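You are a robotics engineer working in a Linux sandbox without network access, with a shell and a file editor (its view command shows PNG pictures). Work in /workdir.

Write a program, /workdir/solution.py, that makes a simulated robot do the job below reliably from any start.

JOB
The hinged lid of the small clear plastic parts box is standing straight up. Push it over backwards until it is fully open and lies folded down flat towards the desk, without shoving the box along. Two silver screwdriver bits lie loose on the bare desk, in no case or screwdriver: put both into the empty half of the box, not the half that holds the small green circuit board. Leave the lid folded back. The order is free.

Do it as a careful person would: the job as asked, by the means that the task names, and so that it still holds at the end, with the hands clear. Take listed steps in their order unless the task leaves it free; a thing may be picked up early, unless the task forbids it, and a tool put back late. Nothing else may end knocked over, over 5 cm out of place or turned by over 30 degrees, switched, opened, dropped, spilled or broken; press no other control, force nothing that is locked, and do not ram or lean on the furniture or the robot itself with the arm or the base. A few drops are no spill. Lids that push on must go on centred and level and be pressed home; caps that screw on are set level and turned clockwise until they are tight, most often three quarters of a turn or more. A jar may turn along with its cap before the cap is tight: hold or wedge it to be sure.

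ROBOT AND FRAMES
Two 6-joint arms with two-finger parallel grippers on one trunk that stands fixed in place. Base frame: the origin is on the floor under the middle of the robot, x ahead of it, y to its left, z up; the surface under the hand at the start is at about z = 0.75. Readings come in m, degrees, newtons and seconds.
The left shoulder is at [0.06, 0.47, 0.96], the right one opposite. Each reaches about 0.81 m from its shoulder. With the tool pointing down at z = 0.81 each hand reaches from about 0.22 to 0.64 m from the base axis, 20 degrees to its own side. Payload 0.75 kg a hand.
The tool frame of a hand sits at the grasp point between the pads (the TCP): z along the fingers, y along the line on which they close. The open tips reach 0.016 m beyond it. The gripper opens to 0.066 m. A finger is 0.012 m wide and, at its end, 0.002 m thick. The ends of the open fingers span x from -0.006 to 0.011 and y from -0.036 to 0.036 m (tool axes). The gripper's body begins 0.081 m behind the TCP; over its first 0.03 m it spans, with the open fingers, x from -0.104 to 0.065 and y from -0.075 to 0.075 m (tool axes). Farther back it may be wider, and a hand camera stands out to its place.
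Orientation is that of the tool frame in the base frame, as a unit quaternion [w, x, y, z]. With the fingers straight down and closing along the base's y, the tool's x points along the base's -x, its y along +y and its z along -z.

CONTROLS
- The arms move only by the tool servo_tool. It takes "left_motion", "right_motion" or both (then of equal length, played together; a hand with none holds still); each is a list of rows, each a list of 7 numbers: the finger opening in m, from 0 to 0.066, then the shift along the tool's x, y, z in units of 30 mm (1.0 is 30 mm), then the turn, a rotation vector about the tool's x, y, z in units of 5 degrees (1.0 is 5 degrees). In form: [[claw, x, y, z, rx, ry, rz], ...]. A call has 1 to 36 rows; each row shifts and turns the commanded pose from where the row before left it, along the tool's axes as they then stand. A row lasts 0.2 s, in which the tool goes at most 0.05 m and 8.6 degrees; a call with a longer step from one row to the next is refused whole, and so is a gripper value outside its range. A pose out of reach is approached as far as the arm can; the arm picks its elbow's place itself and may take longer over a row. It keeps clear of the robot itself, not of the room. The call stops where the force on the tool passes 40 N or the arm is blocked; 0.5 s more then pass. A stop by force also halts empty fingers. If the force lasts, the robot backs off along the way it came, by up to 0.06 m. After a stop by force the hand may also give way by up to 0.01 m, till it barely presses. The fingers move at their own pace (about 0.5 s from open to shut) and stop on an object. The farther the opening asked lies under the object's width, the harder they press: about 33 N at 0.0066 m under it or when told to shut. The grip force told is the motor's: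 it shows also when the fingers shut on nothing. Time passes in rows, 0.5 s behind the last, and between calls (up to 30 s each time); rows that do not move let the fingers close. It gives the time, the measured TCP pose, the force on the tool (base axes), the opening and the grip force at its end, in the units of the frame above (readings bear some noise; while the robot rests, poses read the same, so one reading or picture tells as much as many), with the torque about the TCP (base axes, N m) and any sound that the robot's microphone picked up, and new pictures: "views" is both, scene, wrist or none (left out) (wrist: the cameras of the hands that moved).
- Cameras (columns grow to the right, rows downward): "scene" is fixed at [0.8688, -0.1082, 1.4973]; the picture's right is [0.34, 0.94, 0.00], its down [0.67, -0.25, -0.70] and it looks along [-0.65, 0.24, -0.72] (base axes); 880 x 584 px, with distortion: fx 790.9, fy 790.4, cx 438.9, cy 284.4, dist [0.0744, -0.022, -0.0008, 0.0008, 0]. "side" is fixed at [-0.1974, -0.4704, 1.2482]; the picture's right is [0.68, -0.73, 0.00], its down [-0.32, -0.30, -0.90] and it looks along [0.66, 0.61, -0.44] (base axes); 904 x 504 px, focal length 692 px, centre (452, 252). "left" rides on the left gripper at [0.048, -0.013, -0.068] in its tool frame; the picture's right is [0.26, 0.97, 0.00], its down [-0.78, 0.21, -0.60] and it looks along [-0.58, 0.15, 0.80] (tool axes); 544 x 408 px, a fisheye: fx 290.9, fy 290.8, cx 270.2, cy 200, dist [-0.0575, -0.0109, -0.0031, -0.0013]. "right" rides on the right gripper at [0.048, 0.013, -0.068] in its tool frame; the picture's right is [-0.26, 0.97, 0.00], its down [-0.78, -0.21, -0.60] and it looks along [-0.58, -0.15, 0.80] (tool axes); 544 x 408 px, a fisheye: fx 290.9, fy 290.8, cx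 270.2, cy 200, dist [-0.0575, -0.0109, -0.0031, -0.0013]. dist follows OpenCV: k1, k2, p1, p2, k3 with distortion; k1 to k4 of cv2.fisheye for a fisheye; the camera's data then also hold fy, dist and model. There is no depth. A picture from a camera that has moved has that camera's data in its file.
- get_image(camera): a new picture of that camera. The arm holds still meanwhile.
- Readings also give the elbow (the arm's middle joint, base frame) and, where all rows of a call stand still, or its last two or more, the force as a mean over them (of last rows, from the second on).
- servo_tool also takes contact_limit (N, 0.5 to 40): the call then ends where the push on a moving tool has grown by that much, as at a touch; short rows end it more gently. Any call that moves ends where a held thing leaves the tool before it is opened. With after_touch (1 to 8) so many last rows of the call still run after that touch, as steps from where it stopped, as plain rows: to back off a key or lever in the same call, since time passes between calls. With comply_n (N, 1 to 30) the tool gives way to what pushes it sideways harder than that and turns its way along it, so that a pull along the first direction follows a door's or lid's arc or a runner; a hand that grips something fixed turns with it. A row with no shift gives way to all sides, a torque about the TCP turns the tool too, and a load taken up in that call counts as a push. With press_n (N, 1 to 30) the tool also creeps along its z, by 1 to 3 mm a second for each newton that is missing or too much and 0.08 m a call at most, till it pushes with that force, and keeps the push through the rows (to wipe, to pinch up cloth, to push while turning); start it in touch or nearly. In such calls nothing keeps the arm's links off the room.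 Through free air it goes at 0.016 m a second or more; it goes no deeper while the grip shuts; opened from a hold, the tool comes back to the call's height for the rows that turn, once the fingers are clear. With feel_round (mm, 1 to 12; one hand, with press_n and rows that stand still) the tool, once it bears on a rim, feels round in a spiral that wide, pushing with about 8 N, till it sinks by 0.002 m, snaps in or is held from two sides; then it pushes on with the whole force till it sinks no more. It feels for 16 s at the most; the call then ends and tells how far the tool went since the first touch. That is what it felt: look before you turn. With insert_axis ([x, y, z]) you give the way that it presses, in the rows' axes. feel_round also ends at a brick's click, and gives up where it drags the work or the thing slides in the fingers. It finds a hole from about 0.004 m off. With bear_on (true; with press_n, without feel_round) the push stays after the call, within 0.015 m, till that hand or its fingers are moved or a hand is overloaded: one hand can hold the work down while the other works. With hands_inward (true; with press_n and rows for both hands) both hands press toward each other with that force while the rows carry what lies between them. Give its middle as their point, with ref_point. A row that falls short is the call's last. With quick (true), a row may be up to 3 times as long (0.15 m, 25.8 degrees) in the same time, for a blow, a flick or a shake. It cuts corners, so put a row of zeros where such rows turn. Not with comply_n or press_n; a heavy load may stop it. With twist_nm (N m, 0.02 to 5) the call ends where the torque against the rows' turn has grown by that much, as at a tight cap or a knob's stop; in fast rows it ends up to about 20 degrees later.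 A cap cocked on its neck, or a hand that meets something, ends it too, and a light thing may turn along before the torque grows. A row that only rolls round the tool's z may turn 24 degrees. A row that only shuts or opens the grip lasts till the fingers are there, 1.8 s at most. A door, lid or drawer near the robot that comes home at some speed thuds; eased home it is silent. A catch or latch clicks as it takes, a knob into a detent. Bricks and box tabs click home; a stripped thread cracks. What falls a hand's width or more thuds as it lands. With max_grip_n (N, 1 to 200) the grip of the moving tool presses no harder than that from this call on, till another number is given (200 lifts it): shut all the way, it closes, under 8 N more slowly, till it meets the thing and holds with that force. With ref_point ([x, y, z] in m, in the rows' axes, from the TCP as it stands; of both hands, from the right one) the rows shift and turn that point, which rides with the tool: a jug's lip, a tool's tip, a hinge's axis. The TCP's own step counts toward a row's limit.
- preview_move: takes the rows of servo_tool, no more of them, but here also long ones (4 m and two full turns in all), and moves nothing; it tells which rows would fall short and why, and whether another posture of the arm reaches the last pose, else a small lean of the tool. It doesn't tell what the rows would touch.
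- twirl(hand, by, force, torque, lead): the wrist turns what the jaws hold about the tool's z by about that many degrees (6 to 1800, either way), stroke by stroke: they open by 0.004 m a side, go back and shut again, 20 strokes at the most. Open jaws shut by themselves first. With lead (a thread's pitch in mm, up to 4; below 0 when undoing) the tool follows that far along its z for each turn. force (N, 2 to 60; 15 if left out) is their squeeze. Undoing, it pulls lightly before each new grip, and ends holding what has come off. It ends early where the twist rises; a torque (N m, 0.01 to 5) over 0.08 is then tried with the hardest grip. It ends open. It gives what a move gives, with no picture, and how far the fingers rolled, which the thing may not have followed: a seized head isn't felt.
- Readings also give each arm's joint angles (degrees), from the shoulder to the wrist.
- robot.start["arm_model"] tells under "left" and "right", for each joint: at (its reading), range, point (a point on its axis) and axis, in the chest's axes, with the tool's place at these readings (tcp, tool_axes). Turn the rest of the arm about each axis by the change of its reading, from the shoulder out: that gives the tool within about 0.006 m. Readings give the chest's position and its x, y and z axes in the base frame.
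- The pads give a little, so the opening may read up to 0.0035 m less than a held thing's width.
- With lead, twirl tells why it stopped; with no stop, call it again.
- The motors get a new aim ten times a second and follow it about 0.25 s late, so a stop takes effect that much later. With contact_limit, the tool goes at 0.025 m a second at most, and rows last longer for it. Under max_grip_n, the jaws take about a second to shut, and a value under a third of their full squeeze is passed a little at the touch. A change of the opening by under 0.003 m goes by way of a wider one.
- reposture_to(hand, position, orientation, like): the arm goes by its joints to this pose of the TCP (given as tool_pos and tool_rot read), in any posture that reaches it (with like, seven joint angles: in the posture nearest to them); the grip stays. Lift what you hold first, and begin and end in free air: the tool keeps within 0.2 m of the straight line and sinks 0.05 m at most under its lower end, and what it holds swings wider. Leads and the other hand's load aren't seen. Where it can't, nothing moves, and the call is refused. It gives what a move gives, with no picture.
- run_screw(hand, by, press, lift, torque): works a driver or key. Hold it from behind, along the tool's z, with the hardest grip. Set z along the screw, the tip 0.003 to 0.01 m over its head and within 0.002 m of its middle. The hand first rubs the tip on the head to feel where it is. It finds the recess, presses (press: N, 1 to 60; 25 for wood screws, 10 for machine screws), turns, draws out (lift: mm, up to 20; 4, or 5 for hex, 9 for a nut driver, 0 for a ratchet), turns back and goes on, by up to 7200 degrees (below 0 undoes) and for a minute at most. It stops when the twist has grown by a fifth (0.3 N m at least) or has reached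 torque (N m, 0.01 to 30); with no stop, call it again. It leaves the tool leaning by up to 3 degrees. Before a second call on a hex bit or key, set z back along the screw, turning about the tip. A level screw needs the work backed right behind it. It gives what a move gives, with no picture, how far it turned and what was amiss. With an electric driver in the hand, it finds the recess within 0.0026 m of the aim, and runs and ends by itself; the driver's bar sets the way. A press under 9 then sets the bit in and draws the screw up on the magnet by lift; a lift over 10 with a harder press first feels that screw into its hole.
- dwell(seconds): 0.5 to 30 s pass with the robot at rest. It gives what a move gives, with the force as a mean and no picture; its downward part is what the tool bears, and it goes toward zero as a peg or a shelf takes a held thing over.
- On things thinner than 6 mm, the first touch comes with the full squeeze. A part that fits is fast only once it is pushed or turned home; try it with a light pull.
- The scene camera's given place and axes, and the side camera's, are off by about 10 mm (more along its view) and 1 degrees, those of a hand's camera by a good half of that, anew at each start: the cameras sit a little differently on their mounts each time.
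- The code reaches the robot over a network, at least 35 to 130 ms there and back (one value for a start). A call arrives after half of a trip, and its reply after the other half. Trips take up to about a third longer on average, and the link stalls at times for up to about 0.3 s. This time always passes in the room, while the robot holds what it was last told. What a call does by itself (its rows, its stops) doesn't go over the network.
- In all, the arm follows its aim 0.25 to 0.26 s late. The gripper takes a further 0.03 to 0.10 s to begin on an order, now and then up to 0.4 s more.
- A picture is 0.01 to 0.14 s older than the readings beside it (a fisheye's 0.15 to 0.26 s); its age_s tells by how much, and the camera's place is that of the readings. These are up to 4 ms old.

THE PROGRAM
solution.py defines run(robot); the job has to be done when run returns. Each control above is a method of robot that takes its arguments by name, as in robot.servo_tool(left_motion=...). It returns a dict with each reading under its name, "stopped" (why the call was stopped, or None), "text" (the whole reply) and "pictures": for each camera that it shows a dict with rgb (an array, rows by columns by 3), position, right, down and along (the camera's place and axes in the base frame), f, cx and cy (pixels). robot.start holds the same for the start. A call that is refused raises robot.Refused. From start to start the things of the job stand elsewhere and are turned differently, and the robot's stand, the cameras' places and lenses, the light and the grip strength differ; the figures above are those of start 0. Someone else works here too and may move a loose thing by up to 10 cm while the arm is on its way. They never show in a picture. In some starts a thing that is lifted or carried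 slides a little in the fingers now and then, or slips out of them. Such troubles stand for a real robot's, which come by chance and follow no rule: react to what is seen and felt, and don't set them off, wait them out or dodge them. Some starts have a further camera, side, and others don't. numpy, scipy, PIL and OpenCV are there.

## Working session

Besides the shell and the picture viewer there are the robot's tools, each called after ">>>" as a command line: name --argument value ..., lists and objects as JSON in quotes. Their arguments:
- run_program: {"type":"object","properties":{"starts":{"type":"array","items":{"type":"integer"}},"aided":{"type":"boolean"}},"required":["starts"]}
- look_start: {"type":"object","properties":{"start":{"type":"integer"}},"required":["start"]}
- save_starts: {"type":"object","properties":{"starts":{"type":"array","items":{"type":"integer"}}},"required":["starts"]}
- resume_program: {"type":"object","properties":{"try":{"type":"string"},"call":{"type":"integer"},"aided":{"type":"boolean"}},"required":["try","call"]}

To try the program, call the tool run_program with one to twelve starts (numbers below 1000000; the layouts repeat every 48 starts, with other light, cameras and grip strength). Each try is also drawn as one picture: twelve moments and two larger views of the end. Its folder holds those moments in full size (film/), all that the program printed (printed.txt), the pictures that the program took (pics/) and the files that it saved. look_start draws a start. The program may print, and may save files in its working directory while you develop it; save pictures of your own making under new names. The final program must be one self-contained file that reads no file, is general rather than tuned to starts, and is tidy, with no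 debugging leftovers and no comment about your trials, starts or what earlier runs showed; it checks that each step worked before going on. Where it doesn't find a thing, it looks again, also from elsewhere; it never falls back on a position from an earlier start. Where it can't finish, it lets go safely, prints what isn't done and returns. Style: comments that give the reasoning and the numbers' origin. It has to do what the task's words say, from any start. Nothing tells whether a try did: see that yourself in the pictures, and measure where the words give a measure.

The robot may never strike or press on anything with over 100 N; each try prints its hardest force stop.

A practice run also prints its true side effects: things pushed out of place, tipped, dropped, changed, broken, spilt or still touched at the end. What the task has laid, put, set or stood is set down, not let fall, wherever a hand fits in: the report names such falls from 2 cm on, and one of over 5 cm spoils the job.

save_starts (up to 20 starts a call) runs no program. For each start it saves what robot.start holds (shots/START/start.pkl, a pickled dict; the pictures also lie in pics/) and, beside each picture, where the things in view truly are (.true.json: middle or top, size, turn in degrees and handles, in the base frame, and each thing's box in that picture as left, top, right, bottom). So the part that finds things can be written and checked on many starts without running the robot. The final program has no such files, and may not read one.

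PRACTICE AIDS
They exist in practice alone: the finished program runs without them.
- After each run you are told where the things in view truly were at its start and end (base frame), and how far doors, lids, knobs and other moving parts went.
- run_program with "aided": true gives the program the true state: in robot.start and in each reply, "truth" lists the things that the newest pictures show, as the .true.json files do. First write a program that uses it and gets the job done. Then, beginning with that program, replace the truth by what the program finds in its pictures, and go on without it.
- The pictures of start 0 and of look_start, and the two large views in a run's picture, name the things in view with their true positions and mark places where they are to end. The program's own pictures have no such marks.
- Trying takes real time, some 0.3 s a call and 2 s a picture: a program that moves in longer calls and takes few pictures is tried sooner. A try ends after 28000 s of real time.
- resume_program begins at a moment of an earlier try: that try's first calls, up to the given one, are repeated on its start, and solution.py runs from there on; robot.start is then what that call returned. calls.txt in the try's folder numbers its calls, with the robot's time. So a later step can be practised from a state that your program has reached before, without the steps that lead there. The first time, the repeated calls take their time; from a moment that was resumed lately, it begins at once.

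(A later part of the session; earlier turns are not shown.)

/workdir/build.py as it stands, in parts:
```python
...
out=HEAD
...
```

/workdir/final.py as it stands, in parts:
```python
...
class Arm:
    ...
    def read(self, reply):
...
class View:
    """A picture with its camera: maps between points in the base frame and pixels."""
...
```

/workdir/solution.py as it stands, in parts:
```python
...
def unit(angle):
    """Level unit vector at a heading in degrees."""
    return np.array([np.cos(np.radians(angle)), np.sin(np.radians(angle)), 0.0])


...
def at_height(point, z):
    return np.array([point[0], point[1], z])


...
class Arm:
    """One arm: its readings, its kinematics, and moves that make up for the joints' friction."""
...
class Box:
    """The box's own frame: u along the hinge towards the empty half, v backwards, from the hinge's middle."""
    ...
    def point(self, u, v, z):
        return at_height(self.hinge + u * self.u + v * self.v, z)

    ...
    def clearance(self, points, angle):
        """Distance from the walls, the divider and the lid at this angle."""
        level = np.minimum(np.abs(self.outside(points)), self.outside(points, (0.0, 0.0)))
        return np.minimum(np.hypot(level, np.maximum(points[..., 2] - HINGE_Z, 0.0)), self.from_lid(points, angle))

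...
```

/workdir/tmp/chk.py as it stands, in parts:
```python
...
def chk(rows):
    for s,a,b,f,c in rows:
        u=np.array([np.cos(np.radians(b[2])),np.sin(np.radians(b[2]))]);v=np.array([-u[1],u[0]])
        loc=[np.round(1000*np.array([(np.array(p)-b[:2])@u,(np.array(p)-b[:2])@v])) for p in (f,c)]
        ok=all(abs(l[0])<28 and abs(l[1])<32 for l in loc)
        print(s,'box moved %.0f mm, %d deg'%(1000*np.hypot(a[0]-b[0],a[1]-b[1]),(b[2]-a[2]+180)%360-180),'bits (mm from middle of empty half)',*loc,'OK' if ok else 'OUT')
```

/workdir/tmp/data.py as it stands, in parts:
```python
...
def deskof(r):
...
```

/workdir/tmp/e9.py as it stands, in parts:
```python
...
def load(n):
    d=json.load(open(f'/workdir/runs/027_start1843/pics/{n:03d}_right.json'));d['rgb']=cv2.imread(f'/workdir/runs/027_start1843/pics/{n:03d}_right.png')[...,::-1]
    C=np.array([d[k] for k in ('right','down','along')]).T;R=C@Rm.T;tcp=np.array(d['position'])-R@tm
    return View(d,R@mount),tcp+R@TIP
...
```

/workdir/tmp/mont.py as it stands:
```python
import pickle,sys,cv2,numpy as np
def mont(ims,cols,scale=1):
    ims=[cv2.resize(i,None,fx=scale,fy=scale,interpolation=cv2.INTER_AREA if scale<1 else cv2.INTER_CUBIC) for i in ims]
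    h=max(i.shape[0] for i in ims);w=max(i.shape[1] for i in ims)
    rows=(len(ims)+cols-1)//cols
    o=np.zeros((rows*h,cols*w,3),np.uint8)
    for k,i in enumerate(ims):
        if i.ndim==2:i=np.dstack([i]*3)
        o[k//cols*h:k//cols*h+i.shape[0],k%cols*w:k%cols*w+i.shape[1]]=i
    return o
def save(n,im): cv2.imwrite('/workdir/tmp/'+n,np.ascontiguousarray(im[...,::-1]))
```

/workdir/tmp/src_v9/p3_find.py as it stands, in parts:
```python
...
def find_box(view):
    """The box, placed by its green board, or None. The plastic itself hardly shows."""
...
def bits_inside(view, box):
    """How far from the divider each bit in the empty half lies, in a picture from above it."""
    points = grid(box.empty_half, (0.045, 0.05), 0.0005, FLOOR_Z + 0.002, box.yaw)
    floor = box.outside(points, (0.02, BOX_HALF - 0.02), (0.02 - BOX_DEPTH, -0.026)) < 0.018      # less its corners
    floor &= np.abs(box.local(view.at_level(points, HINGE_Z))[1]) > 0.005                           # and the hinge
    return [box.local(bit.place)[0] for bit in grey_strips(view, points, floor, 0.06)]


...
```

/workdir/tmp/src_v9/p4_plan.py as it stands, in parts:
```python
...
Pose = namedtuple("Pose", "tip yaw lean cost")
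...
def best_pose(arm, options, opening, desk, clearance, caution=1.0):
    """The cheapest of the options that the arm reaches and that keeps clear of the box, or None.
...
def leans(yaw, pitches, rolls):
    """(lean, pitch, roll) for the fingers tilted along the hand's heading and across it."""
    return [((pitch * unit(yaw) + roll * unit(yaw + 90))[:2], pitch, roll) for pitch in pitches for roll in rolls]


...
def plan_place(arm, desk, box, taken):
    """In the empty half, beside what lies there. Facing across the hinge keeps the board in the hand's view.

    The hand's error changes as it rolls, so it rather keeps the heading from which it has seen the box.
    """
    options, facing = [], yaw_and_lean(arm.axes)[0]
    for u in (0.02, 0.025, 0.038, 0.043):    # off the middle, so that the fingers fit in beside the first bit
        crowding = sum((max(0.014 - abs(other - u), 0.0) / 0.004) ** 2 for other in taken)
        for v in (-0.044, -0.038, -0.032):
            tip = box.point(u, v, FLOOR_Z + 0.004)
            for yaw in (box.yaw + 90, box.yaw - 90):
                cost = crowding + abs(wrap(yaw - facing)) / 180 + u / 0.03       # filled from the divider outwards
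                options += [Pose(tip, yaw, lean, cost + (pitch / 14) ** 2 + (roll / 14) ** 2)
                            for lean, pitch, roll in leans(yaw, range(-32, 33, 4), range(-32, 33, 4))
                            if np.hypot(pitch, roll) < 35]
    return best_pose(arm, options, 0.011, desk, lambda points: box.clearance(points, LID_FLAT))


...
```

```bash
cd /workdir/tmp && cat chk.py && cat > c34.py <<'E'
from chk import chk
chk([(748070,(.431,-.157,-7),(.432,-.157,-8),(.444,-.169),(.426,-.159)),
(281850,(.438,.012,-20),(.438,.012,-20),(.431,.005),(.443,.011)),
(94441,(.415,-.058,-89),(.416,-.056,-89),(.408,-.065),(.406,-.052)),
(407740,(.32,-.095,7),(.316,-.094,7),(.311,-.085),(.33,-.107)),
(40769,(.374,.031,104),(.375,.029,104),(.361,.037),(.376,.024)),
(567331,(.358,-.059,-10),(.359,-.059,-10),(.348,-.068),(.366,-.076)),
(640670,(.43,-.066,22),(.43,-.066,23),(.425,-.065),(.439,-.069)),
(33220,(.27,-.084,139),(.271,-.082,139),(.241,-.073),(.266,-.103)),
(868370,(.304,-.06,-158),(.304,-.061,-157),(.317,-.074),(.3,-.075)),
(663579,(.399,-.002,-28),(.397,0,-28),(.387,0),(.404,-.013)),
(580764,(.401,-.029,-65),(.402,-.03,-65),(.393,-.017),(.406,-.04)),
(596741,(.388,-.042,-178),(.384,-.042,-179),(.395,-.046),(.377,-.037))])
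E
python c34.py; grep -n -B12 -A6 "left the tool" ../runs/034_start580764/calls.txt | cut -c1-200
```

```text
import numpy as np,sys
# start, top0(x,y,yaw), top1(x,y,yaw), flat(x,y), cross(x,y)
def chk(rows):
    for s,a,b,f,c in rows:
        u=np.array([np.cos(np.radians(b[2])),np.sin(np.radians(b[2]))]);v=np.array([-u[1],u[0]])
        loc=[np.round(1000*np.array([(np.array(p)-b[:2])@u,(np.array(p)-b[:2])@v])) for p in (f,c)]
        ok=all(abs(l[0])<28 and abs(l[1])<32 for l in loc)
        print(s,'box moved %.0f mm, %d deg'%(1000*np.hypot(a[0]-b[0],a[1]-b[1]),(b[2]-a[2]+180)%360-180),'bits (mm from middle of empty half)',*loc,'OK' if ok else 'OUT')
748070 box moved 1 mm, -1 deg bits (mm from middle of empty half) [ 14. -10.] [-6. -3.] OK
281850 box moved 0 mm, 0 deg bits (mm from middle of empty half) [-4. -9.] [5. 1.] OK
94441 box moved 2 mm, 0 deg bits (mm from middle of empty half) [ 9. -8.] [ -4. -10.] OK
407740 box moved 4 mm, 0 deg bits (mm from middle of empty half) [-4. 10.] [ 12. -15.] OK
40769 box moved 2 mm, 0 deg bits (mm from middle of empty half) [11. 12.] [-5.  0.] OK
567331 box moved 1 mm, 0 deg bits (mm from middle of empty half) [ -9. -11.] [ 10. -16.] OK
640670 box moved 0 mm, 1 deg bits (mm from middle of empty half) [-4.  3.] [ 7. -6.] OK
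33220 box moved 2 mm, 0 deg bits (mm from middle of empty half) [29. 13.] [-10.  19.] OUT
868370 box moved 1 mm, 1 deg bits (mm from middle of empty half) [-7. 17.] [ 9. 11.] OK
663579 box moved 3 mm, 0 deg bits (mm from middle of empty half) [-9. -5.] [12. -8.] OK
580764 box moved 1 mm, 0 deg bits (mm from middle of empty half) [-16.  -3.] [11. -1.] OK
596741 box moved 4 mm, -1 deg bits (mm from middle of empty half) [-11.   4.] [ 7. -5.] OK
```

View /workdir/runs/034_start33220/film.png

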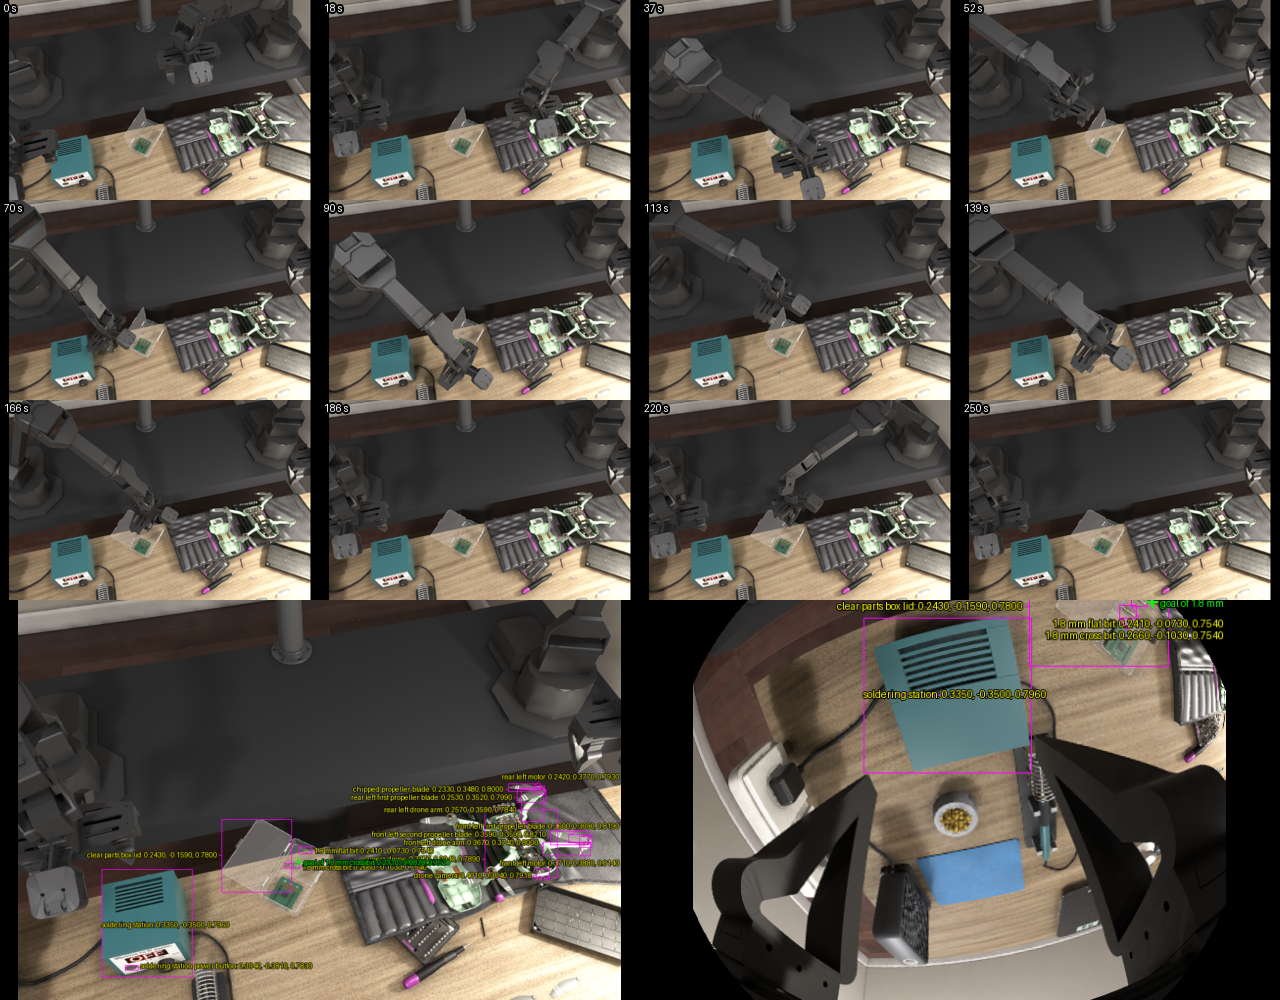

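```bash
cd /workdir && ls runs/034_start33220/pics/*.png | tail -22 | xargs -n1 basename | tr '\n' ' '; head -5 runs/034_start33220/calls.txt | cut -c1-200; cat > tmp/m1.py <<'E'
import sys,glob,os
from mont import *
d=sys.argv[1];fs=sorted(glob.glob(f'/workdir/runs/{d}/pics/*.png'))
fs=[fs[int(i)] for i in sys.argv[4:]]
ims=[]
for f in fs:
    im=np.ascontiguousarray(cv2.imread(f)[...,::-1]);cv2.putText(im,os.path.basename(f),(5,20),0,0.6,(255,255,0),2);ims.append(im)
save('a.png',mont(ims,int(sys.argv[2]),float(sys.argv[3])))
E
cd tmp && python m1.py 034_start33220 3 0.9 -12 -11 -10 -9 -8 -4 -3 -2 -1
```

```text
097_right.png 100_right.png 102_right.png 116_right.png 118_right.png 121_right.png 124_right.png 126_right.png 128_right.png 136_right.png 144_right.png 159_right.png 164_left.png 167_left.png 170_left.png 172_left.png 178_left.png 187_left.png 199_left.png 201_left.png 206_right.png 208_right.png 1 2.2 s servo_tool
2 5.6 s servo_tool
3 5.7 s get_image
4 7.7 s servo_tool
5 7.7 s get_image
```

View /workdir/tmp/a.png

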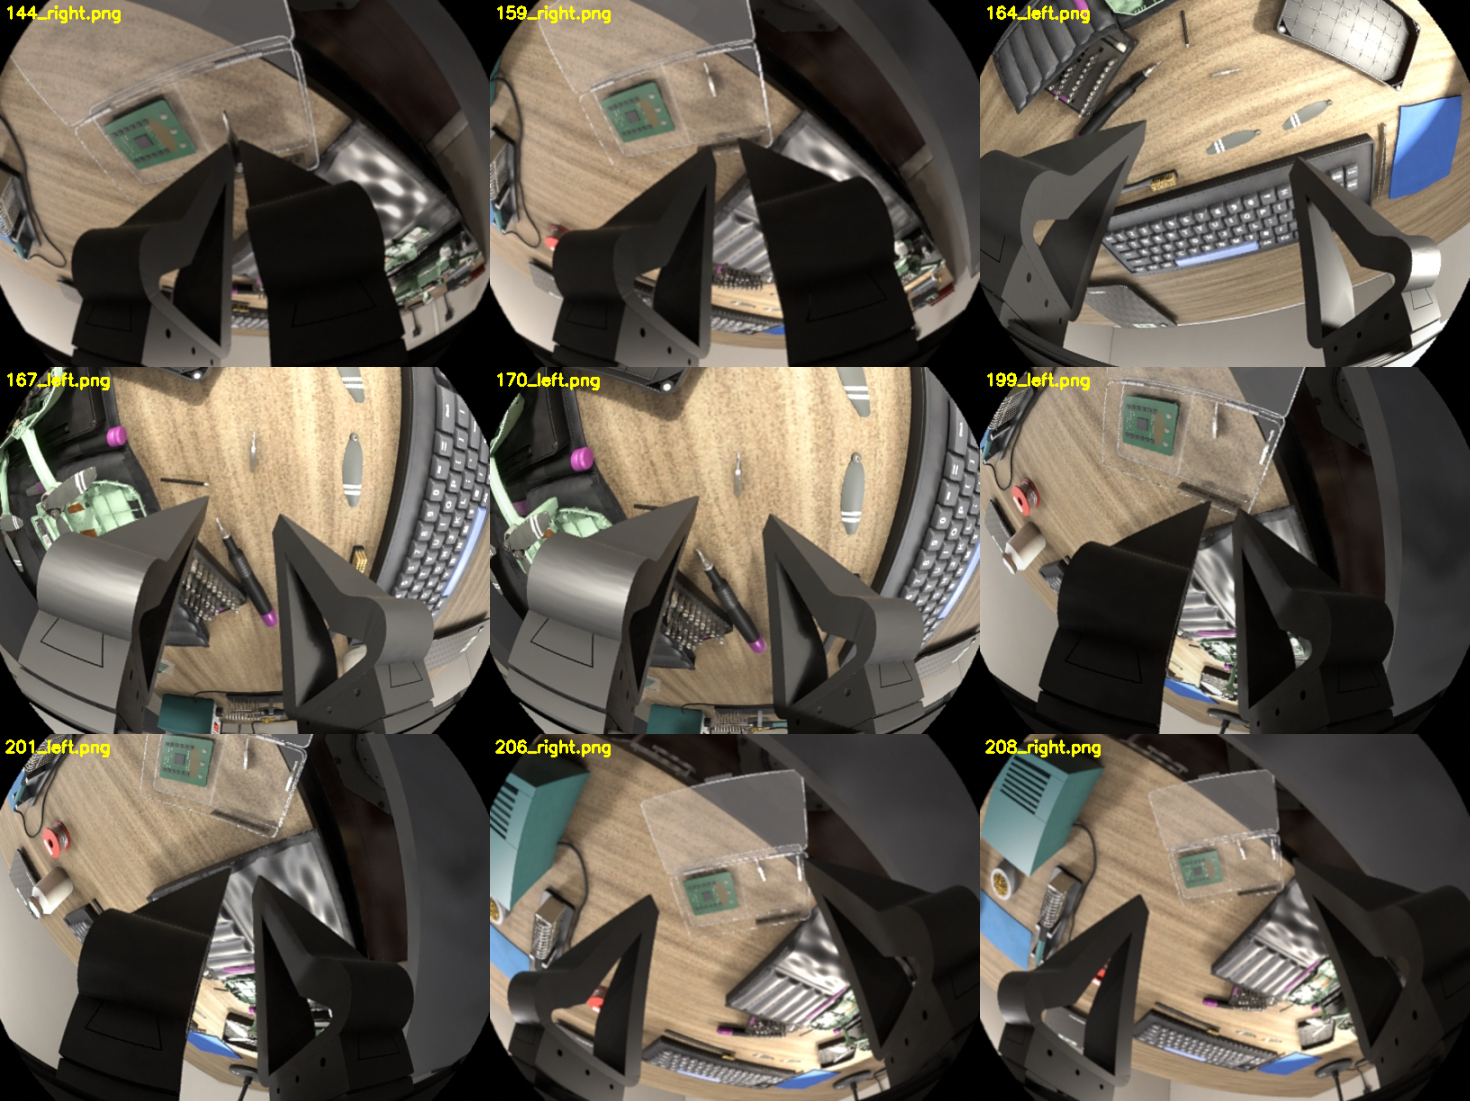

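```bash
cd /workdir/tmp && cat > e20.py <<'E'
import json,sys,glob
from data import *
import p3_find as F
def pic(f):
    j=json.load(open(f[:-4]+'.json'));j['rgb']=cv2.imread(f)[...,::-1];return j
for f in ('144_right','159_right','187_left','199_left','201_left','206_right'):
    p=pic(f'/workdir/runs/034_start33220/pics/{f}.png');v=View(p);b=F.find_box(v)
    print(f,b and (np.round(b.board,4),round(b.yaw,1)),b and np.round(F.bits_inside(v,b),4))
E
python e20.py; python - <<'E'
import json
j=json.load(open('/workdir/shots/0/pics/000_scene.true.json'))
for t in (j if isinstance(j,list) else j.get('things',j)):
    if 'parts box' in t['name'] or '1.8' in t['name']: print(t)
E
python m1.py 034_start33220 2 1.2 -12 -11 -5 -4
```

```text
144_right (array([ 0.3223, -0.1182,  0.755 ]), np.float64(140.7)) [0.015 0.059]
159_right (array([ 0.3254, -0.1176,  0.755 ]), np.float64(140.2)) [0.028]
187_left (array([ 0.3183, -0.1126,  0.755 ]), np.float64(143.1)) [0.024 0.018]
199_left (array([ 0.318, -0.11 ,  0.755]), np.float64(143.1)) [0.016]
201_left (array([ 0.3196, -0.1103,  0.755 ]), np.float64(144.0)) [0.0175 0.0475]
206_right (array([ 0.331 , -0.1226,  0.755 ]), np.float64(140.2)) [0.02]
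{'name': 'clear parts box lid', 'centre': [0.344, -0.057, 0.811], 'handles': [[0.344, -0.062, 0.85]], 'moves': 'turns', 'axis': [1.0, 0.02, 0.0], 'pivot': [0.344, -0.051, 0.773], 'now': 95.8, 'shut_open': [0.0, 170.0], 'box': [291, 323, 341, 446]}
{'name': '1.8 mm flat bit', 'centre': [0.349, -0.177, 0.752], 'size': [0.005, 0.004, 0.026], 'yaw': -60.0, 'tilt': 90, 'foot_top_z': [0.75, 0.754], 'box': [205, 445, 223, 460]}
{'name': 'clear parts box', 'top': [0.313, -0.012, 0.754], 'size': [0.056, 0.064], 'yaw': -179.0}
{'name': '1.8 mm cross bit', 'centre': [0.556, 0.254, 0.752], 'size': [0.005, 0.004, 0.026], 'yaw': 174.0, 'tilt': 90, 'foot_top_z': [0.75, 0.754], 'box': [656, 484, 681, 493]}
```

View /workdir/tmp/a.png

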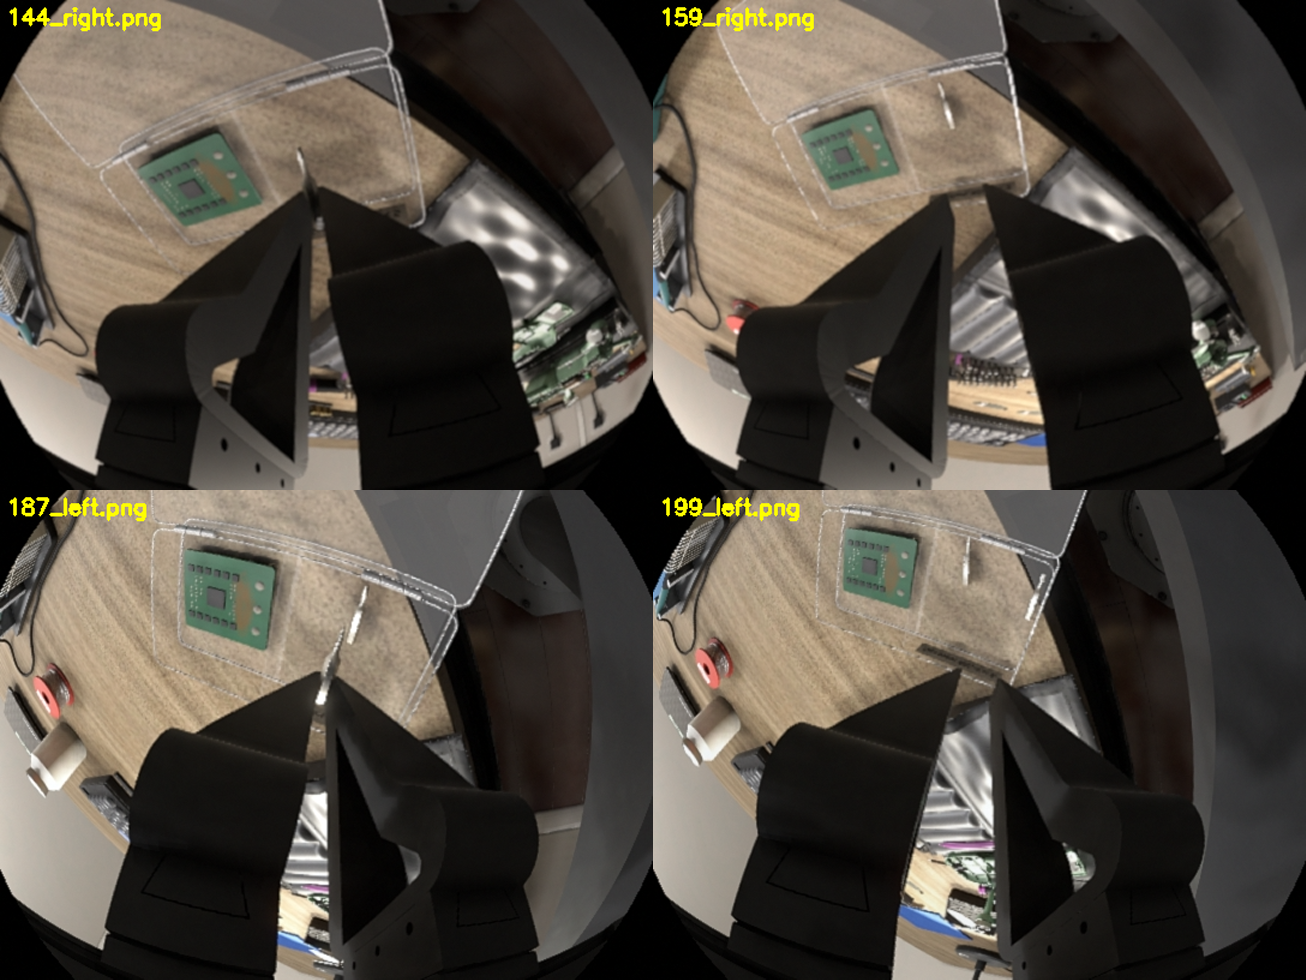

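```bash
cd /workdir && cat > tmp/e21.py <<'E'
import re,glob,numpy as np
num=r'[-\d.]+'
def vec(s): return np.array([float(x) for x in re.findall(r'-?\d+\.?\d*',s)])
for d in sorted(glob.glob('/workdir/runs/0[23]*/dev.txt')):
    L=open(d).read().splitlines();ev=[];box=None;plan=None;last=None
    for i,l in enumerate(L):
        m=re.search(r'< box_from_close Box\(\[(.*?)\] (-?\d+)',l)
        if m: box=(vec(m[1]),float(m[2]))
        m=re.search(r'> set_down\s+(\w+) Pose\(\[(.*?)\] yaw(-?\d+) lean\[(.*?)\] c([\d.]+)',l)
        if m and box is not None and 'plan_place' in L[i-1]:
            a=np.radians(box[1]);u=np.array([np.cos(a),np.sin(a)]);v=np.array([-u[1],u[0]])
            p=vec(m[2])[:2]-box[0][:2];plan=(m[1][0],p@u,p@v,vec(m[4]),float(m[5]));before=last
        m=re.search(r'pic \d+ lid [\d.]+ \[(.*?)\] (-?[\d.]+) f \[(.*?)\] c \[(.*?)\]',l)
        if m:
            a=np.radians(float(m[2]));u=np.array([np.cos(a),np.sin(a)]);v=np.array([-u[1],u[0]]);h=vec(m[1])[:2]
            last=[((vec(m[k])[:2]-h)@u*1000,(vec(m[k])[:2]-h)@v*1000,vec(m[k])[2]) for k in (3,4)]
            if plan:
                k=int(before[1][2]>before[0][2])
                o=1-k;ins=0<before[o][0]<63 and -75<before[o][1]<0
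                ev.append('%s aim %2.0f,%3.0f lean %2.0f c%4.1f got %2.0f,%3.0f'%(plan[0],plan[1]*1000,plan[2]*1000,np.hypot(*plan[3]),plan[4],*last[k][:2])+(' other %2.0f->%2.0f'%(before[o][0],last[o][0]) if ins else ''));plan=None
    if ev: print(d.split('/')[-2].ljust(16),' | '.join(ev))
E
python tmp/e21.py | tail -70
```

```text
025_start154     r aim 25,-44 lean  6 c 0.2 got 27,-35 | l aim 38,-32 lean 24 c 9.8 got 45,-29 other 27->27
025_start189     r aim 25,-32 lean  5 c 0.2 got 23,-20 | l aim 20,-44 lean 28 c26.3 got 16,-47 other 23->24
025_start289     r aim 25,-32 lean  4 c 0.1 got 23,-22 | l aim 38,-32 lean 32 c10.0 got 35,-18 other 23->23
025_start311     l aim 25,-32 lean 13 c 7.3 got 29,-21 | r aim 38,-32 lean 15 c 1.8 got 41,-20 other 29->29
025_start332     l aim 25,-32 lean 17 c 9.1 got 26,-20 | r aim 38,-38 lean  6 c 0.2 got 40,-38 other 26->27
025_start48      r aim 25,-32 lean  9 c 0.5 got 19,-28 | l aim 38,-38 lean  6 c 0.2 got 40,-38 other 19->22
028_start1843    r aim 25,-44 lean  6 c 0.2 got 24,-48 | l aim 43,-44 lean 17 c 3.5 got 47,-40 other 24->24
032_start10114   l aim 38,-32 lean 23 c53.9 got 45,-25 | r aim 25,-44 lean 12 c 2.5 got 29,-49 other 45->45
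032_start492320  r aim 38,-44 lean 13 c 2.2 got 42,-34 | r aim 25,-44 lean  8 c 3.7 got 24,-45 other 42->42
032_start501493  r aim 25,-32 lean  4 c 1.0 got 32,-26 | l aim 20,-32 lean 31 c11.1 got 25,-41 other 32->32
032_start926699  r aim 38,-32 lean 12 c 2.1 got 41,-24 | l aim 25,-32 lean 27 c37.3 got 23,-40 other 41->41
033_start10114   l aim 43,-44 lean 29 c49.4 got 44,-45 | r aim 25,-38 lean 12 c 2.5 got 26,-40 other 44->44
033_start1843    r aim 25,-44 lean  6 c 1.1 got 24,-40 | l aim 43,-32 lean 16 c 5.8 got 48,-34 other 24->24
033_start278     r aim 25,-38 lean  4 c 1.0 got 26,-40 | r aim 38,-44 lean  4 c 1.8 got 36,-57 other 26->24
033_start305     l aim 38,-32 lean 20 c 5.5 got 43,-25 | r aim 38,-32 lean 16 c 6.8 got 38,-27 other 43->44
033_start310     r aim 25,-32 lean  4 c 1.0 got 24,-32 | l aim 38,-38 lean 12 c 1.9 got 34,-33 other 24->23
033_start332     r aim 25,-32 lean  6 c 1.1 got 21,-19
```

```bash
cd /workdir && cat src/dev.py | head -120 && python build.py dev
```

```text
"""dev harness: logs calls, pictures (jpeg-free pickles) and truth"""
import sys,pickle,traceback,functools,time
import numpy as np
import p5_job as J
from p5_job import *
LOG=open('dev.txt','w');PICS=[];stack=[];state={'truth':{},'t':0}
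def log(*a): print('%6.1f'%state['t'],' '*len(stack),*a,file=LOG,flush=True)
def fmt(x):
    if isinstance(x,Arm): return x.side
    if isinstance(x,Bit): return 'Bit(%s ax%.0f q%.2f)'%(fmt(x.place[:2]),x.axis,x.quality)
    if isinstance(x,Pose): return 'Pose(%s yaw%.0f lean%s c%.1f)'%(fmt(x.tip),wrap(x.yaw),np.round(x.lean),x.cost)
    if isinstance(x,Box): return 'Box(%s %.0f)'%(fmt(x.hinge[:2]),x.yaw)
    if isinstance(x,np.ndarray): return '['+' '.join('%.4f'%v for v in x.ravel()[:4])+']'
    if isinstance(x,(list,tuple)): return '['+', '.join(fmt(v) for v in x[:8])+']'
    if isinstance(x,(float,np.floating)): return '%.3f'%x
    if isinstance(x,(View,Desk,Job)) or callable(x): return ''
    return str(x)
def trace(owner,name,args=True):
    f=getattr(owner,name)
    @functools.wraps(f)
    def g(*a,**k):
        if args: log('>',name,' '.join(fmt(x) for x in a))
        stack.append(name)
        try: r=f(*a,**k)
        except Exception as e:
            stack.pop()
            if not hasattr(e,'told'): e.told=1;log('!',name,repr(e)[:200])
            raise
        stack.pop()
        if name=='survey': log('<survey',fmt(a[0].box),fmt(a[0].leads),[fmt(x.mount) for x in a[0].arms])
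        elif name=='inspect': log('<inspect',fmt(a[0].box),'lid',a[0].lid,'tilt',np.degrees(a[1].tilt[:2]).round(1))
        elif name=='look_inside': log('<inside',fmt(a[0].inside))
        elif r is not None or not args: log('<',name,fmt(r))
        return r
    setattr(owner,name,g)
trace(Arm,'lower')
_way=Desk.way
def way(*a):
    r=_way(*a);log('way low',r[1],len(r[0]));return r
Desk.way=way
class Spy:
    def __init__(s,r): s.r=r;s.start=r.start;s.Refused=r.Refused;s.note(r.start);s.last={}
    def note(s,rep):
        for t in rep.get('truth') or []:
            state['truth'][t['name']+('*' if 'top' in t and 'box' in t['name'] else '')]=t
    def servo_tool(s,**k):
        rep=s.r.servo_tool(**k);state['t']=rep['time_s'];side='left' if 'left_motion' in k else 'right'
        w,x,y,z=rep[side+'_tool_rot'];R=Rotation.from_quat([x,y,z,w]).as_matrix();tip=np.array(rep[side+'_tool_pos'])+R@TIP
        s.last[side]=(np.array(rep[side+'_tool_pos']),R)
        if stack and stack[-1]!='survey' or rep['stopped']: log('.',side[0],fmt(tip),'w%.4f g%.0f'%(rep[side+'_gripper_width'],rep[side+'_grasp_force']),rep[side+'_force'],rep['stopped'] or '',rep.get('sound') or '')
        return rep
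    def get_image(s,camera):
        rep=s.r.get_image(camera=camera);s.note(rep)
        T={k:v for k,v in state['truth'].items() if '1.8' in k or 'box' in k or 'board' in k}
        arm={a.side:a for a in state['job'].arms}.get(camera)
        p=dict(rep['pictures'][camera]);p['rgb']=cv2.imencode('.png',p['rgb'])[1]
        PICS.append(dict(pic=p,cam=camera,stack=list(stack),T=T,t=state['t'],pose=s.last.get(camera),mount=arm and arm.mount,lid=state['job'].lid,box=state['job'].box and (state['job'].box.board,state['job'].box.yaw),tilt=arm and arm.tilt,opening=arm and arm.opening))
        if rep.get('truth') and stack and stack[-1]!='survey':
            g=lambda n,k:T.get(n,{}).get(k)
            log('pic',len(PICS)-1,'lid',g('clear parts box lid','now'),g('clear parts box lid','pivot'),g('clear parts box','yaw'),'f',g('1.8 mm flat bit','centre'),'c',g('1.8 mm cross bit','centre'))
        elif stack and stack[-1]!='survey': log('pic',len(PICS)-1)
        return rep
    def __getattr__(s,n): return getattr(s.r,n)
for n,f in list(vars(Job).items()):
    if callable(f) and n not in ('__init__','use','box_arm','look','facing_lid','failed_yaws','arc','work','note','step','over_box','attempt','worth_trying','let_go','lid_down') and not n.startswith('_'): trace(Job,n)
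for n in ('plan_grasp','plan_place','plan_stopover','best_pose','trace_bit'):
    if hasattr(J,n): trace(J,n,False)
def run(robot):
    spy=Spy(robot);job=Job(spy);state['job']=job
    try: job.work()
    except Exception: print(traceback.format_exc()[-200:]);log(traceback.format_exc())
    pickle.dump(PICS,open('pics.pkl','wb'))

# ---- injected faults (practice only), chosen by the start number in the folder's name
import os,re,json
_m=re.search(r'start(\d+)',os.getcwd());log('cwd',os.getcwd())
def faults(robot):
    try: table=json.load(open('/workdir/src/faults.json'))
    except Exception: return []
    key='%.4f'%robot.start['left_tool_pos'][0]+'%.4f'%robot.start['right_tool_pos'][1]
    log('key',key)
    return table.get(_m.group(1) if _m else '',table.get(key,[]))
_run=run
def run(robot):
    F=[dict(f) for f in faults(robot)];count={}
    def due(kind):
        count[kind]=count.get(kind,0)+1
        return next((f for f in F if f['kind']==kind and f['n']==count[kind]),None)
    real=Spy.servo_tool;armed={}
    def servo(s,**k):
        side='left' if 'left_motion' in k else 'right';rows=k[side+'_motion']
        f=armed.get('slip')
        if f and stack and stack[-1]==f['in'] and len(rows)>5:
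            armed.pop('slip');n=max(1,int(f['share']*(len(rows)-1)))
            real(s,**{side+'_motion':rows[:n]+[[PINCH,0,0,0,0,0,0]]})
            real(s,**{side+'_motion':[[0.012,0,0,0,0,0,0]]*2})
            rep=dict(real(s,**{side+'_motion':[[PINCH,0,0,0,0,0,0]]*2}));rep['stopped']='INJECTED slip';log('INJECT slip')
            return rep
        return real(s,**k)
    Spy.servo_tool=servo
    def wrapm(name,fn):
        old=getattr(Job,name)
        setattr(Job,name,lambda self,*a:old(self,*fn(self,*a)))
    def on_deliver(self,arm):
        f=due('slip')
        if f: armed['slip']=f
        f=due('box_deliver')
        if f: self.box=Box(self.box.board+[*f['by'],0],self.box.yaw+f.get('turn',0));log('INJECT box')
        return (arm,)
    def on_fetch(self,lead):
        f=due('lead')
        if f: lead=lead._replace(place=lead.place+[*f['by'],0]);log('INJECT lead')
        return (lead,)
    def on_pick(self,arm,bit):
        f=due('pick')
        if f: bit=bit._replace(place=bit.place+[*f['by'],0]);log('INJECT pick')
        return arm,bit
    def on_lid(self):
        f=due('box_lid')
        if f: self.box=Box(self.box.board+[*f['by'],0],self.box.yaw+f.get('turn',0));log('INJECT box')
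```

>>> run_program --starts '[33220]' --aided true

```text
start 33220: the program ran to its end; ended at 300 s after 213 calls; force stops 0; side effects: none; picture: runs/035_start33220/film.png
truly, at the start (base frame, m): clear parts box lid middle [0.265, -0.135, 0.811], turned to 95.1 degrees (shut 0.0, open 170.0); 1.8 mm flat bit middle [0.299, -0.227, 0.752], turned -60.0 degrees; clear parts box top [0.27, -0.084, 0.752], turned 139.0 degrees; 1.8 mm cross bit middle [0.506, 0.204, 0.752], turned 174.0 degrees; soldering station power button middle [0.394, -0.381, 0.783], slid to -0.0 (shut 0.0, open 0.002); soldering station middle [0.335, -0.35, 0.796], turned 90.0 degrees; temperature dial middle [0.403, -0.33, 0.775], turned to -0.0 degrees (shut -60.0, open 60.0); fume fan plug middle [0.468, -0.56, 0.835], turned 180.0 degrees; rear right second propeller blade middle [0.263, 0.164, 0.8], turned to -0.0 degrees (shut 0.0, open 360.0); soldering station plug middle [0.372, -0.56, 0.835], turned 180.0 degrees; tool roll pocket flap middle [0.327, 0.041, 0.758], turned to -0.0 degrees (shut 150.0, open 0.0); brass wool pot middle [0.512, -0.39, 0.767], turned -90.0 degrees; soldering iron middle [0.528, -0.273, 0.787], turned -90.0 degrees; front right second propeller blade middle [0.396, 0.182, 0.821], turned to -0.0 degrees (shut 0.0, open 360.0); pry tool middle [0.361, 0.112, 0.771], turned -90.0 degrees; rear right first propeller blade middle [0.289, 0.198, 0.8], turned to 0.0 degrees (shut 0.0, open 360.0)
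truly, at the end (base frame, m): clear parts box lid middle [0.243, -0.159, 0.78], turned to 170.0 degrees (shut 0.0, open 170.0); 1.8 mm flat bit middle [0.263, -0.094, 0.754], turned -41.0 degrees; clear parts box top [0.27, -0.082, 0.752], turned 139.0 degrees; 1.8 mm cross bit middle [0.264, -0.101, 0.754], turned -43.0 degrees; front left second propeller blade middle [0.359, 0.359, 0.821], turned to 0.0 degrees (shut 0.0, open 360.0); front left first propeller blade middle [0.36, 0.369, 0.819], turned to 0.0 degrees (shut 0.0, open 360.0); front left motor middle [0.371, 0.388, 0.814], turned to -0.0 degrees (shut 0.0, open 360.0); soldering station middle [0.335, -0.35, 0.796], turned 90.0 degrees; front left drone arm middle [0.367, 0.374, 0.8], turned to 0.0 degrees (shut 0.0, open 100.0); rear left first propeller blade middle [0.253, 0.352, 0.799], turned to 0.0 degrees (shut 0.0, open 360.0); chipped propeller blade middle [0.233, 0.348, 0.8], turned to -0.0 degrees (shut 0.0, open 360.0); camera drone middle [0.337, 0.294, 0.789], turned -87.0 degrees; rear left motor middle [0.242, 0.377, 0.793], turned to 0.0 degrees (shut 0.0, open 360.0); soldering station power button middle [0.394, -0.381, 0.783], slid to -0.0 (shut 0.0, open 0.002); drone camera middle [0.401, 0.304, 0.791], turned to 0.0 degrees (shut 0.0, open -85.0); rear left drone arm middle [0.257, 0.359, 0.784], turned to 0.0 degrees (shut 0.0, open 100.0)
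truly, parts that move: clear parts box lid turns from 0 (shut) to 170 (open) degrees: 95.1 at the start, 65.5 to 170 on the way, 170 at the end; soldering station power button slides from 0 (shut) to 2 (open) mm: -0 at the start, -0 to -0 on the way, -0 at the end; temperature dial turns from -60 (shut) to 60 (open) degrees: -0 at the start, -0 to -0 on the way, -0 at the end; rear right second propeller blade turns from 0 (shut) to 360 (open) degrees: -0 at the start, -0 to -0 on the way, -0 at the end; tool roll pocket flap turns from 150 (shut) to 0 (open) degrees: -0 at the start, -0 to -0 on the way, -0 at the end; front right second propeller blade turns from 0 (shut) to 360 (open) degrees: -0 at the start, -0 to -0 on the way, -0 at the end; rear right first propeller blade turns from 0 (shut) to 360 (open) degrees: 0 at the start, 0 to 0 on the way, 0 at the end; chipped propeller blade turns from 0 (shut) to 360 (open) degrees: -0 at the start, -0 to -0 on the way, -0 at the end
Done: the lid lies flat and both bits are in the box.
```

```bash
cd /workdir && cp tmp/solution_v9.py solution.py && python tmp/e21.py | tail -1; grep -E "plan_place|<inside|from_close Box" runs/035_start33220/dev.txt | cut -c1-150; cat > tmp/e22.py <<'E'
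from data import *
import p4_plan as Q, re
class R: pass
rob=R();rob.start=pickle.load(open('/workdir/shots/0/start.pkl','rb'))
for r in ['035_start33220','025_start189','032_start501493','033_start305','032_start926699','025_start154']:
    P,V,TA,box,desk=deskof(r)
    L=[l for l in open(f'/workdir/runs/{r}/dev.txt') if '< box_from_close' in l]
    m=re.search(r'Box\(\[(\S+) (\S+)\] (-?\d+)',L[-1]);yaw=float(m[3]);h=np.array([float(m[1]),float(m[2]),0])
    box=Q.Box(at_height(h-0.031*unit(yaw)-0.038*unit(yaw+90),Q.BOARD_Z),yaw)
    for side in ('left','right'):
        arm=Arm(rob,side);out=[]
        for u in (0.017,0.02,0.025,0.038,0.043,0.046):
            row=[]
            for v in (-0.044,-0.038,-0.032):
                tip=box.point(u,v,Q.FLOOR_Z+0.004)
                o=[Q.Pose(tip,y,lean,(p/14)**2+(ro/14)**2) for y in (yaw+90,yaw-90) for lean,p,ro in Q.leans(y,range(-32,33,4),range(-32,33,4)) if np.hypot(p,ro)<35]
                b=Q.best_pose(arm,o,0.011,desk,lambda pts:box.clearance(pts,170.))
                row.append('%4.1f'%b.cost if b else '  - ')
            out.append('u%d:'%(u*1000)+' '.join(row))
        print(r[-10:],side[0],' | '.join(out))
E
cd tmp && python e22.py
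```

```text
035_start33220   r aim 25,-32 lean  9 c 1.6 got 27,-24 | l aim 20,-32 lean 18 c 7.0 got 22,-19 other 27->27
 209.8   < plan_place Pose([0.2669 -0.0928 0.7560] yaw48 lean[11.  6.] c1.9)
 213.6    < box_from_close Box([0.2616 -0.1307] 140)
 213.6    < plan_place Pose([0.2629 -0.0901 0.7560] yaw50 lean[8. 4.] c1.6)
 229.9    <inside [0.026]
 262.3   < plan_place Pose([0.2529 -0.0818 0.7560] yaw50 lean[11.  1.] c7.5)
 270.3    < box_from_close Box([0.2687 -0.1316] 144)
 270.3    < plan_place Pose([0.2714 -0.0940 0.7560] yaw54 lean[18. -3.] c7.0)
 284.9    <inside [0.026, 0.022]
start33220 l u17: 5.3  4.6  4.0 | u20: 4.0  3.6  2.3 | u25: 5.2  2.8  2.8 | u38: 9.6  9.0  6.1 | u43:18.9 21.2 16.3 | u46:52.0 69.2 72.6
start33220 r u17: 5.3  4.6  4.0 | u20: 3.4  2.6  2.2 | u25: 1.6  1.0  0.6 | u38: 1.2  0.9  0.6 | u43: 1.8  1.7  1.5 | u46: 2.9  2.9  2.6
5_start189 l u17:31.0 29.7 30.6 | u20:21.2 25.8 25.6 | u25:25.5 24.7 25.7 | u38:59.5 76.5   -  | u43:  -    -    -  | u46:  -    -    - 
5_start189 r u17: 3.8  3.6  3.5 | u20: 1.8  1.8  1.6 | u25: 0.2  0.2  0.2 | u38: 0.2  0.2  0.2 | u43: 1.5  1.5  1.5 | u46: 2.9  2.9  2.9
tart501493 l u17:10.9  9.7  8.0 | u20:10.9  9.4  8.2 | u25:10.9  8.4  8.7 | u38:  -  14.3 13.7 | u43:  -    -    -  | u46:  -    -    - 
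tart501493 r u17: 2.2  2.2  2.2 | u20: 1.1  1.1  1.1 | u25: 0.1  0.1  0.1 | u38: 0.1  0.1  0.1 | u43: 1.1  1.1  1.1 | u46: 2.2  2.2  2.2
3_start305 l u17:27.0 26.9 26.4 | u20:17.9 17.7 17.4 | u25: 7.3  6.8  6.7 | u38: 5.3  4.0  3.6 | u43: 8.2  7.1  6.3 | u46: 9.8  8.1  7.5
3_start305 r u17:47.4 36.5 33.1 | u20:19.3 19.1 17.4 | u25: 6.8  6.8  6.7 | u38: 3.5  3.6  3.3 | u43: 5.1  4.7  4.1 | u46: 7.1  6.5  5.9
tart926699 l u17:41.0 38.7 37.3 | u20:41.5 40.4 40.0 | u25:40.6 44.7 37.2 | u38:54.8 50.5 47.1 | u43:  -    -    -  | u46:  -    -    - 
tart926699 r u17:18.1 17.6 17.3 | u20:12.3 12.0 11.8 | u25: 4.6  4.5  4.4 | u38: 1.1  0.8  0.8 | u43: 1.4  1.3  1.3 | u46: 2.2  2.2  2.2
5_start154 l u17:19.3 18.9 13.4 | u20:16.5 15.2 10.9 | u25:15.0 12.8  8.8 | u38:17.3 12.0  9.4 | u43:21.7 13.8 13.3 | u46:25.9 17.8 15.4
5_start154 r u17: 2.2  2.2  2.2 | u20: 1.2  1.1  1.1 | u25: 0.2  0.1  0.1 | u38: 0.2  0.1  0.1 | u43: 1.1  1.1  1.1 | u46: 2.2  2.2  2.2
```

```bash
cd /workdir && python - <<'E'
p='src/p4_plan.py';s=open(p).read()
old="""    for u in (0.02, 0.025, 0.038, 0.043):    # off the middle, so that the fingers fit in beside the first bit
        crowding = sum((max(0.014 - abs(other - u), 0.0) / 0.004) ** 2 for other in taken)
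"""
new="""    for u in (0.02, 0.023, 0.04, 0.043):     # off the middle, so that the fingers fit in beside the first bit
        # An opening finger would flick a bit that lies within 10 mm; the hand's error adds 5 mm to that.
        crowding = sum((max(0.015 - abs(other - u), 0.0) / 0.003) ** 2 for other in taken)
"""
assert old in s;open(p,'w').write(s.replace(old,new))
E
python build.py && cp solution.py tmp/solution_v10.py && rm -rf tmp/src_v10 && cp -r src tmp/src_v10 && diff tmp/solution_v9.py solution.py; awk 'length>120' solution.py | wc -l
```

```text
801,802c801,803
<     for u in (0.02, 0.025, 0.038, 0.043):    # off the middle, so that the fingers fit in beside the first bit
<         crowding = sum((max(0.014 - abs(other - u), 0.0) / 0.004) ** 2 for other in taken)
---
>     for u in (0.02, 0.023, 0.04, 0.043):     # off the middle, so that the fingers fit in beside the first bit
>         # An opening finger would flick a bit that lies within 10 mm; the hand's error adds 5 mm to that.
>         crowding = sum((max(0.015 - abs(other - u), 0.0) / 0.003) ** 2 for other in taken)
0
```

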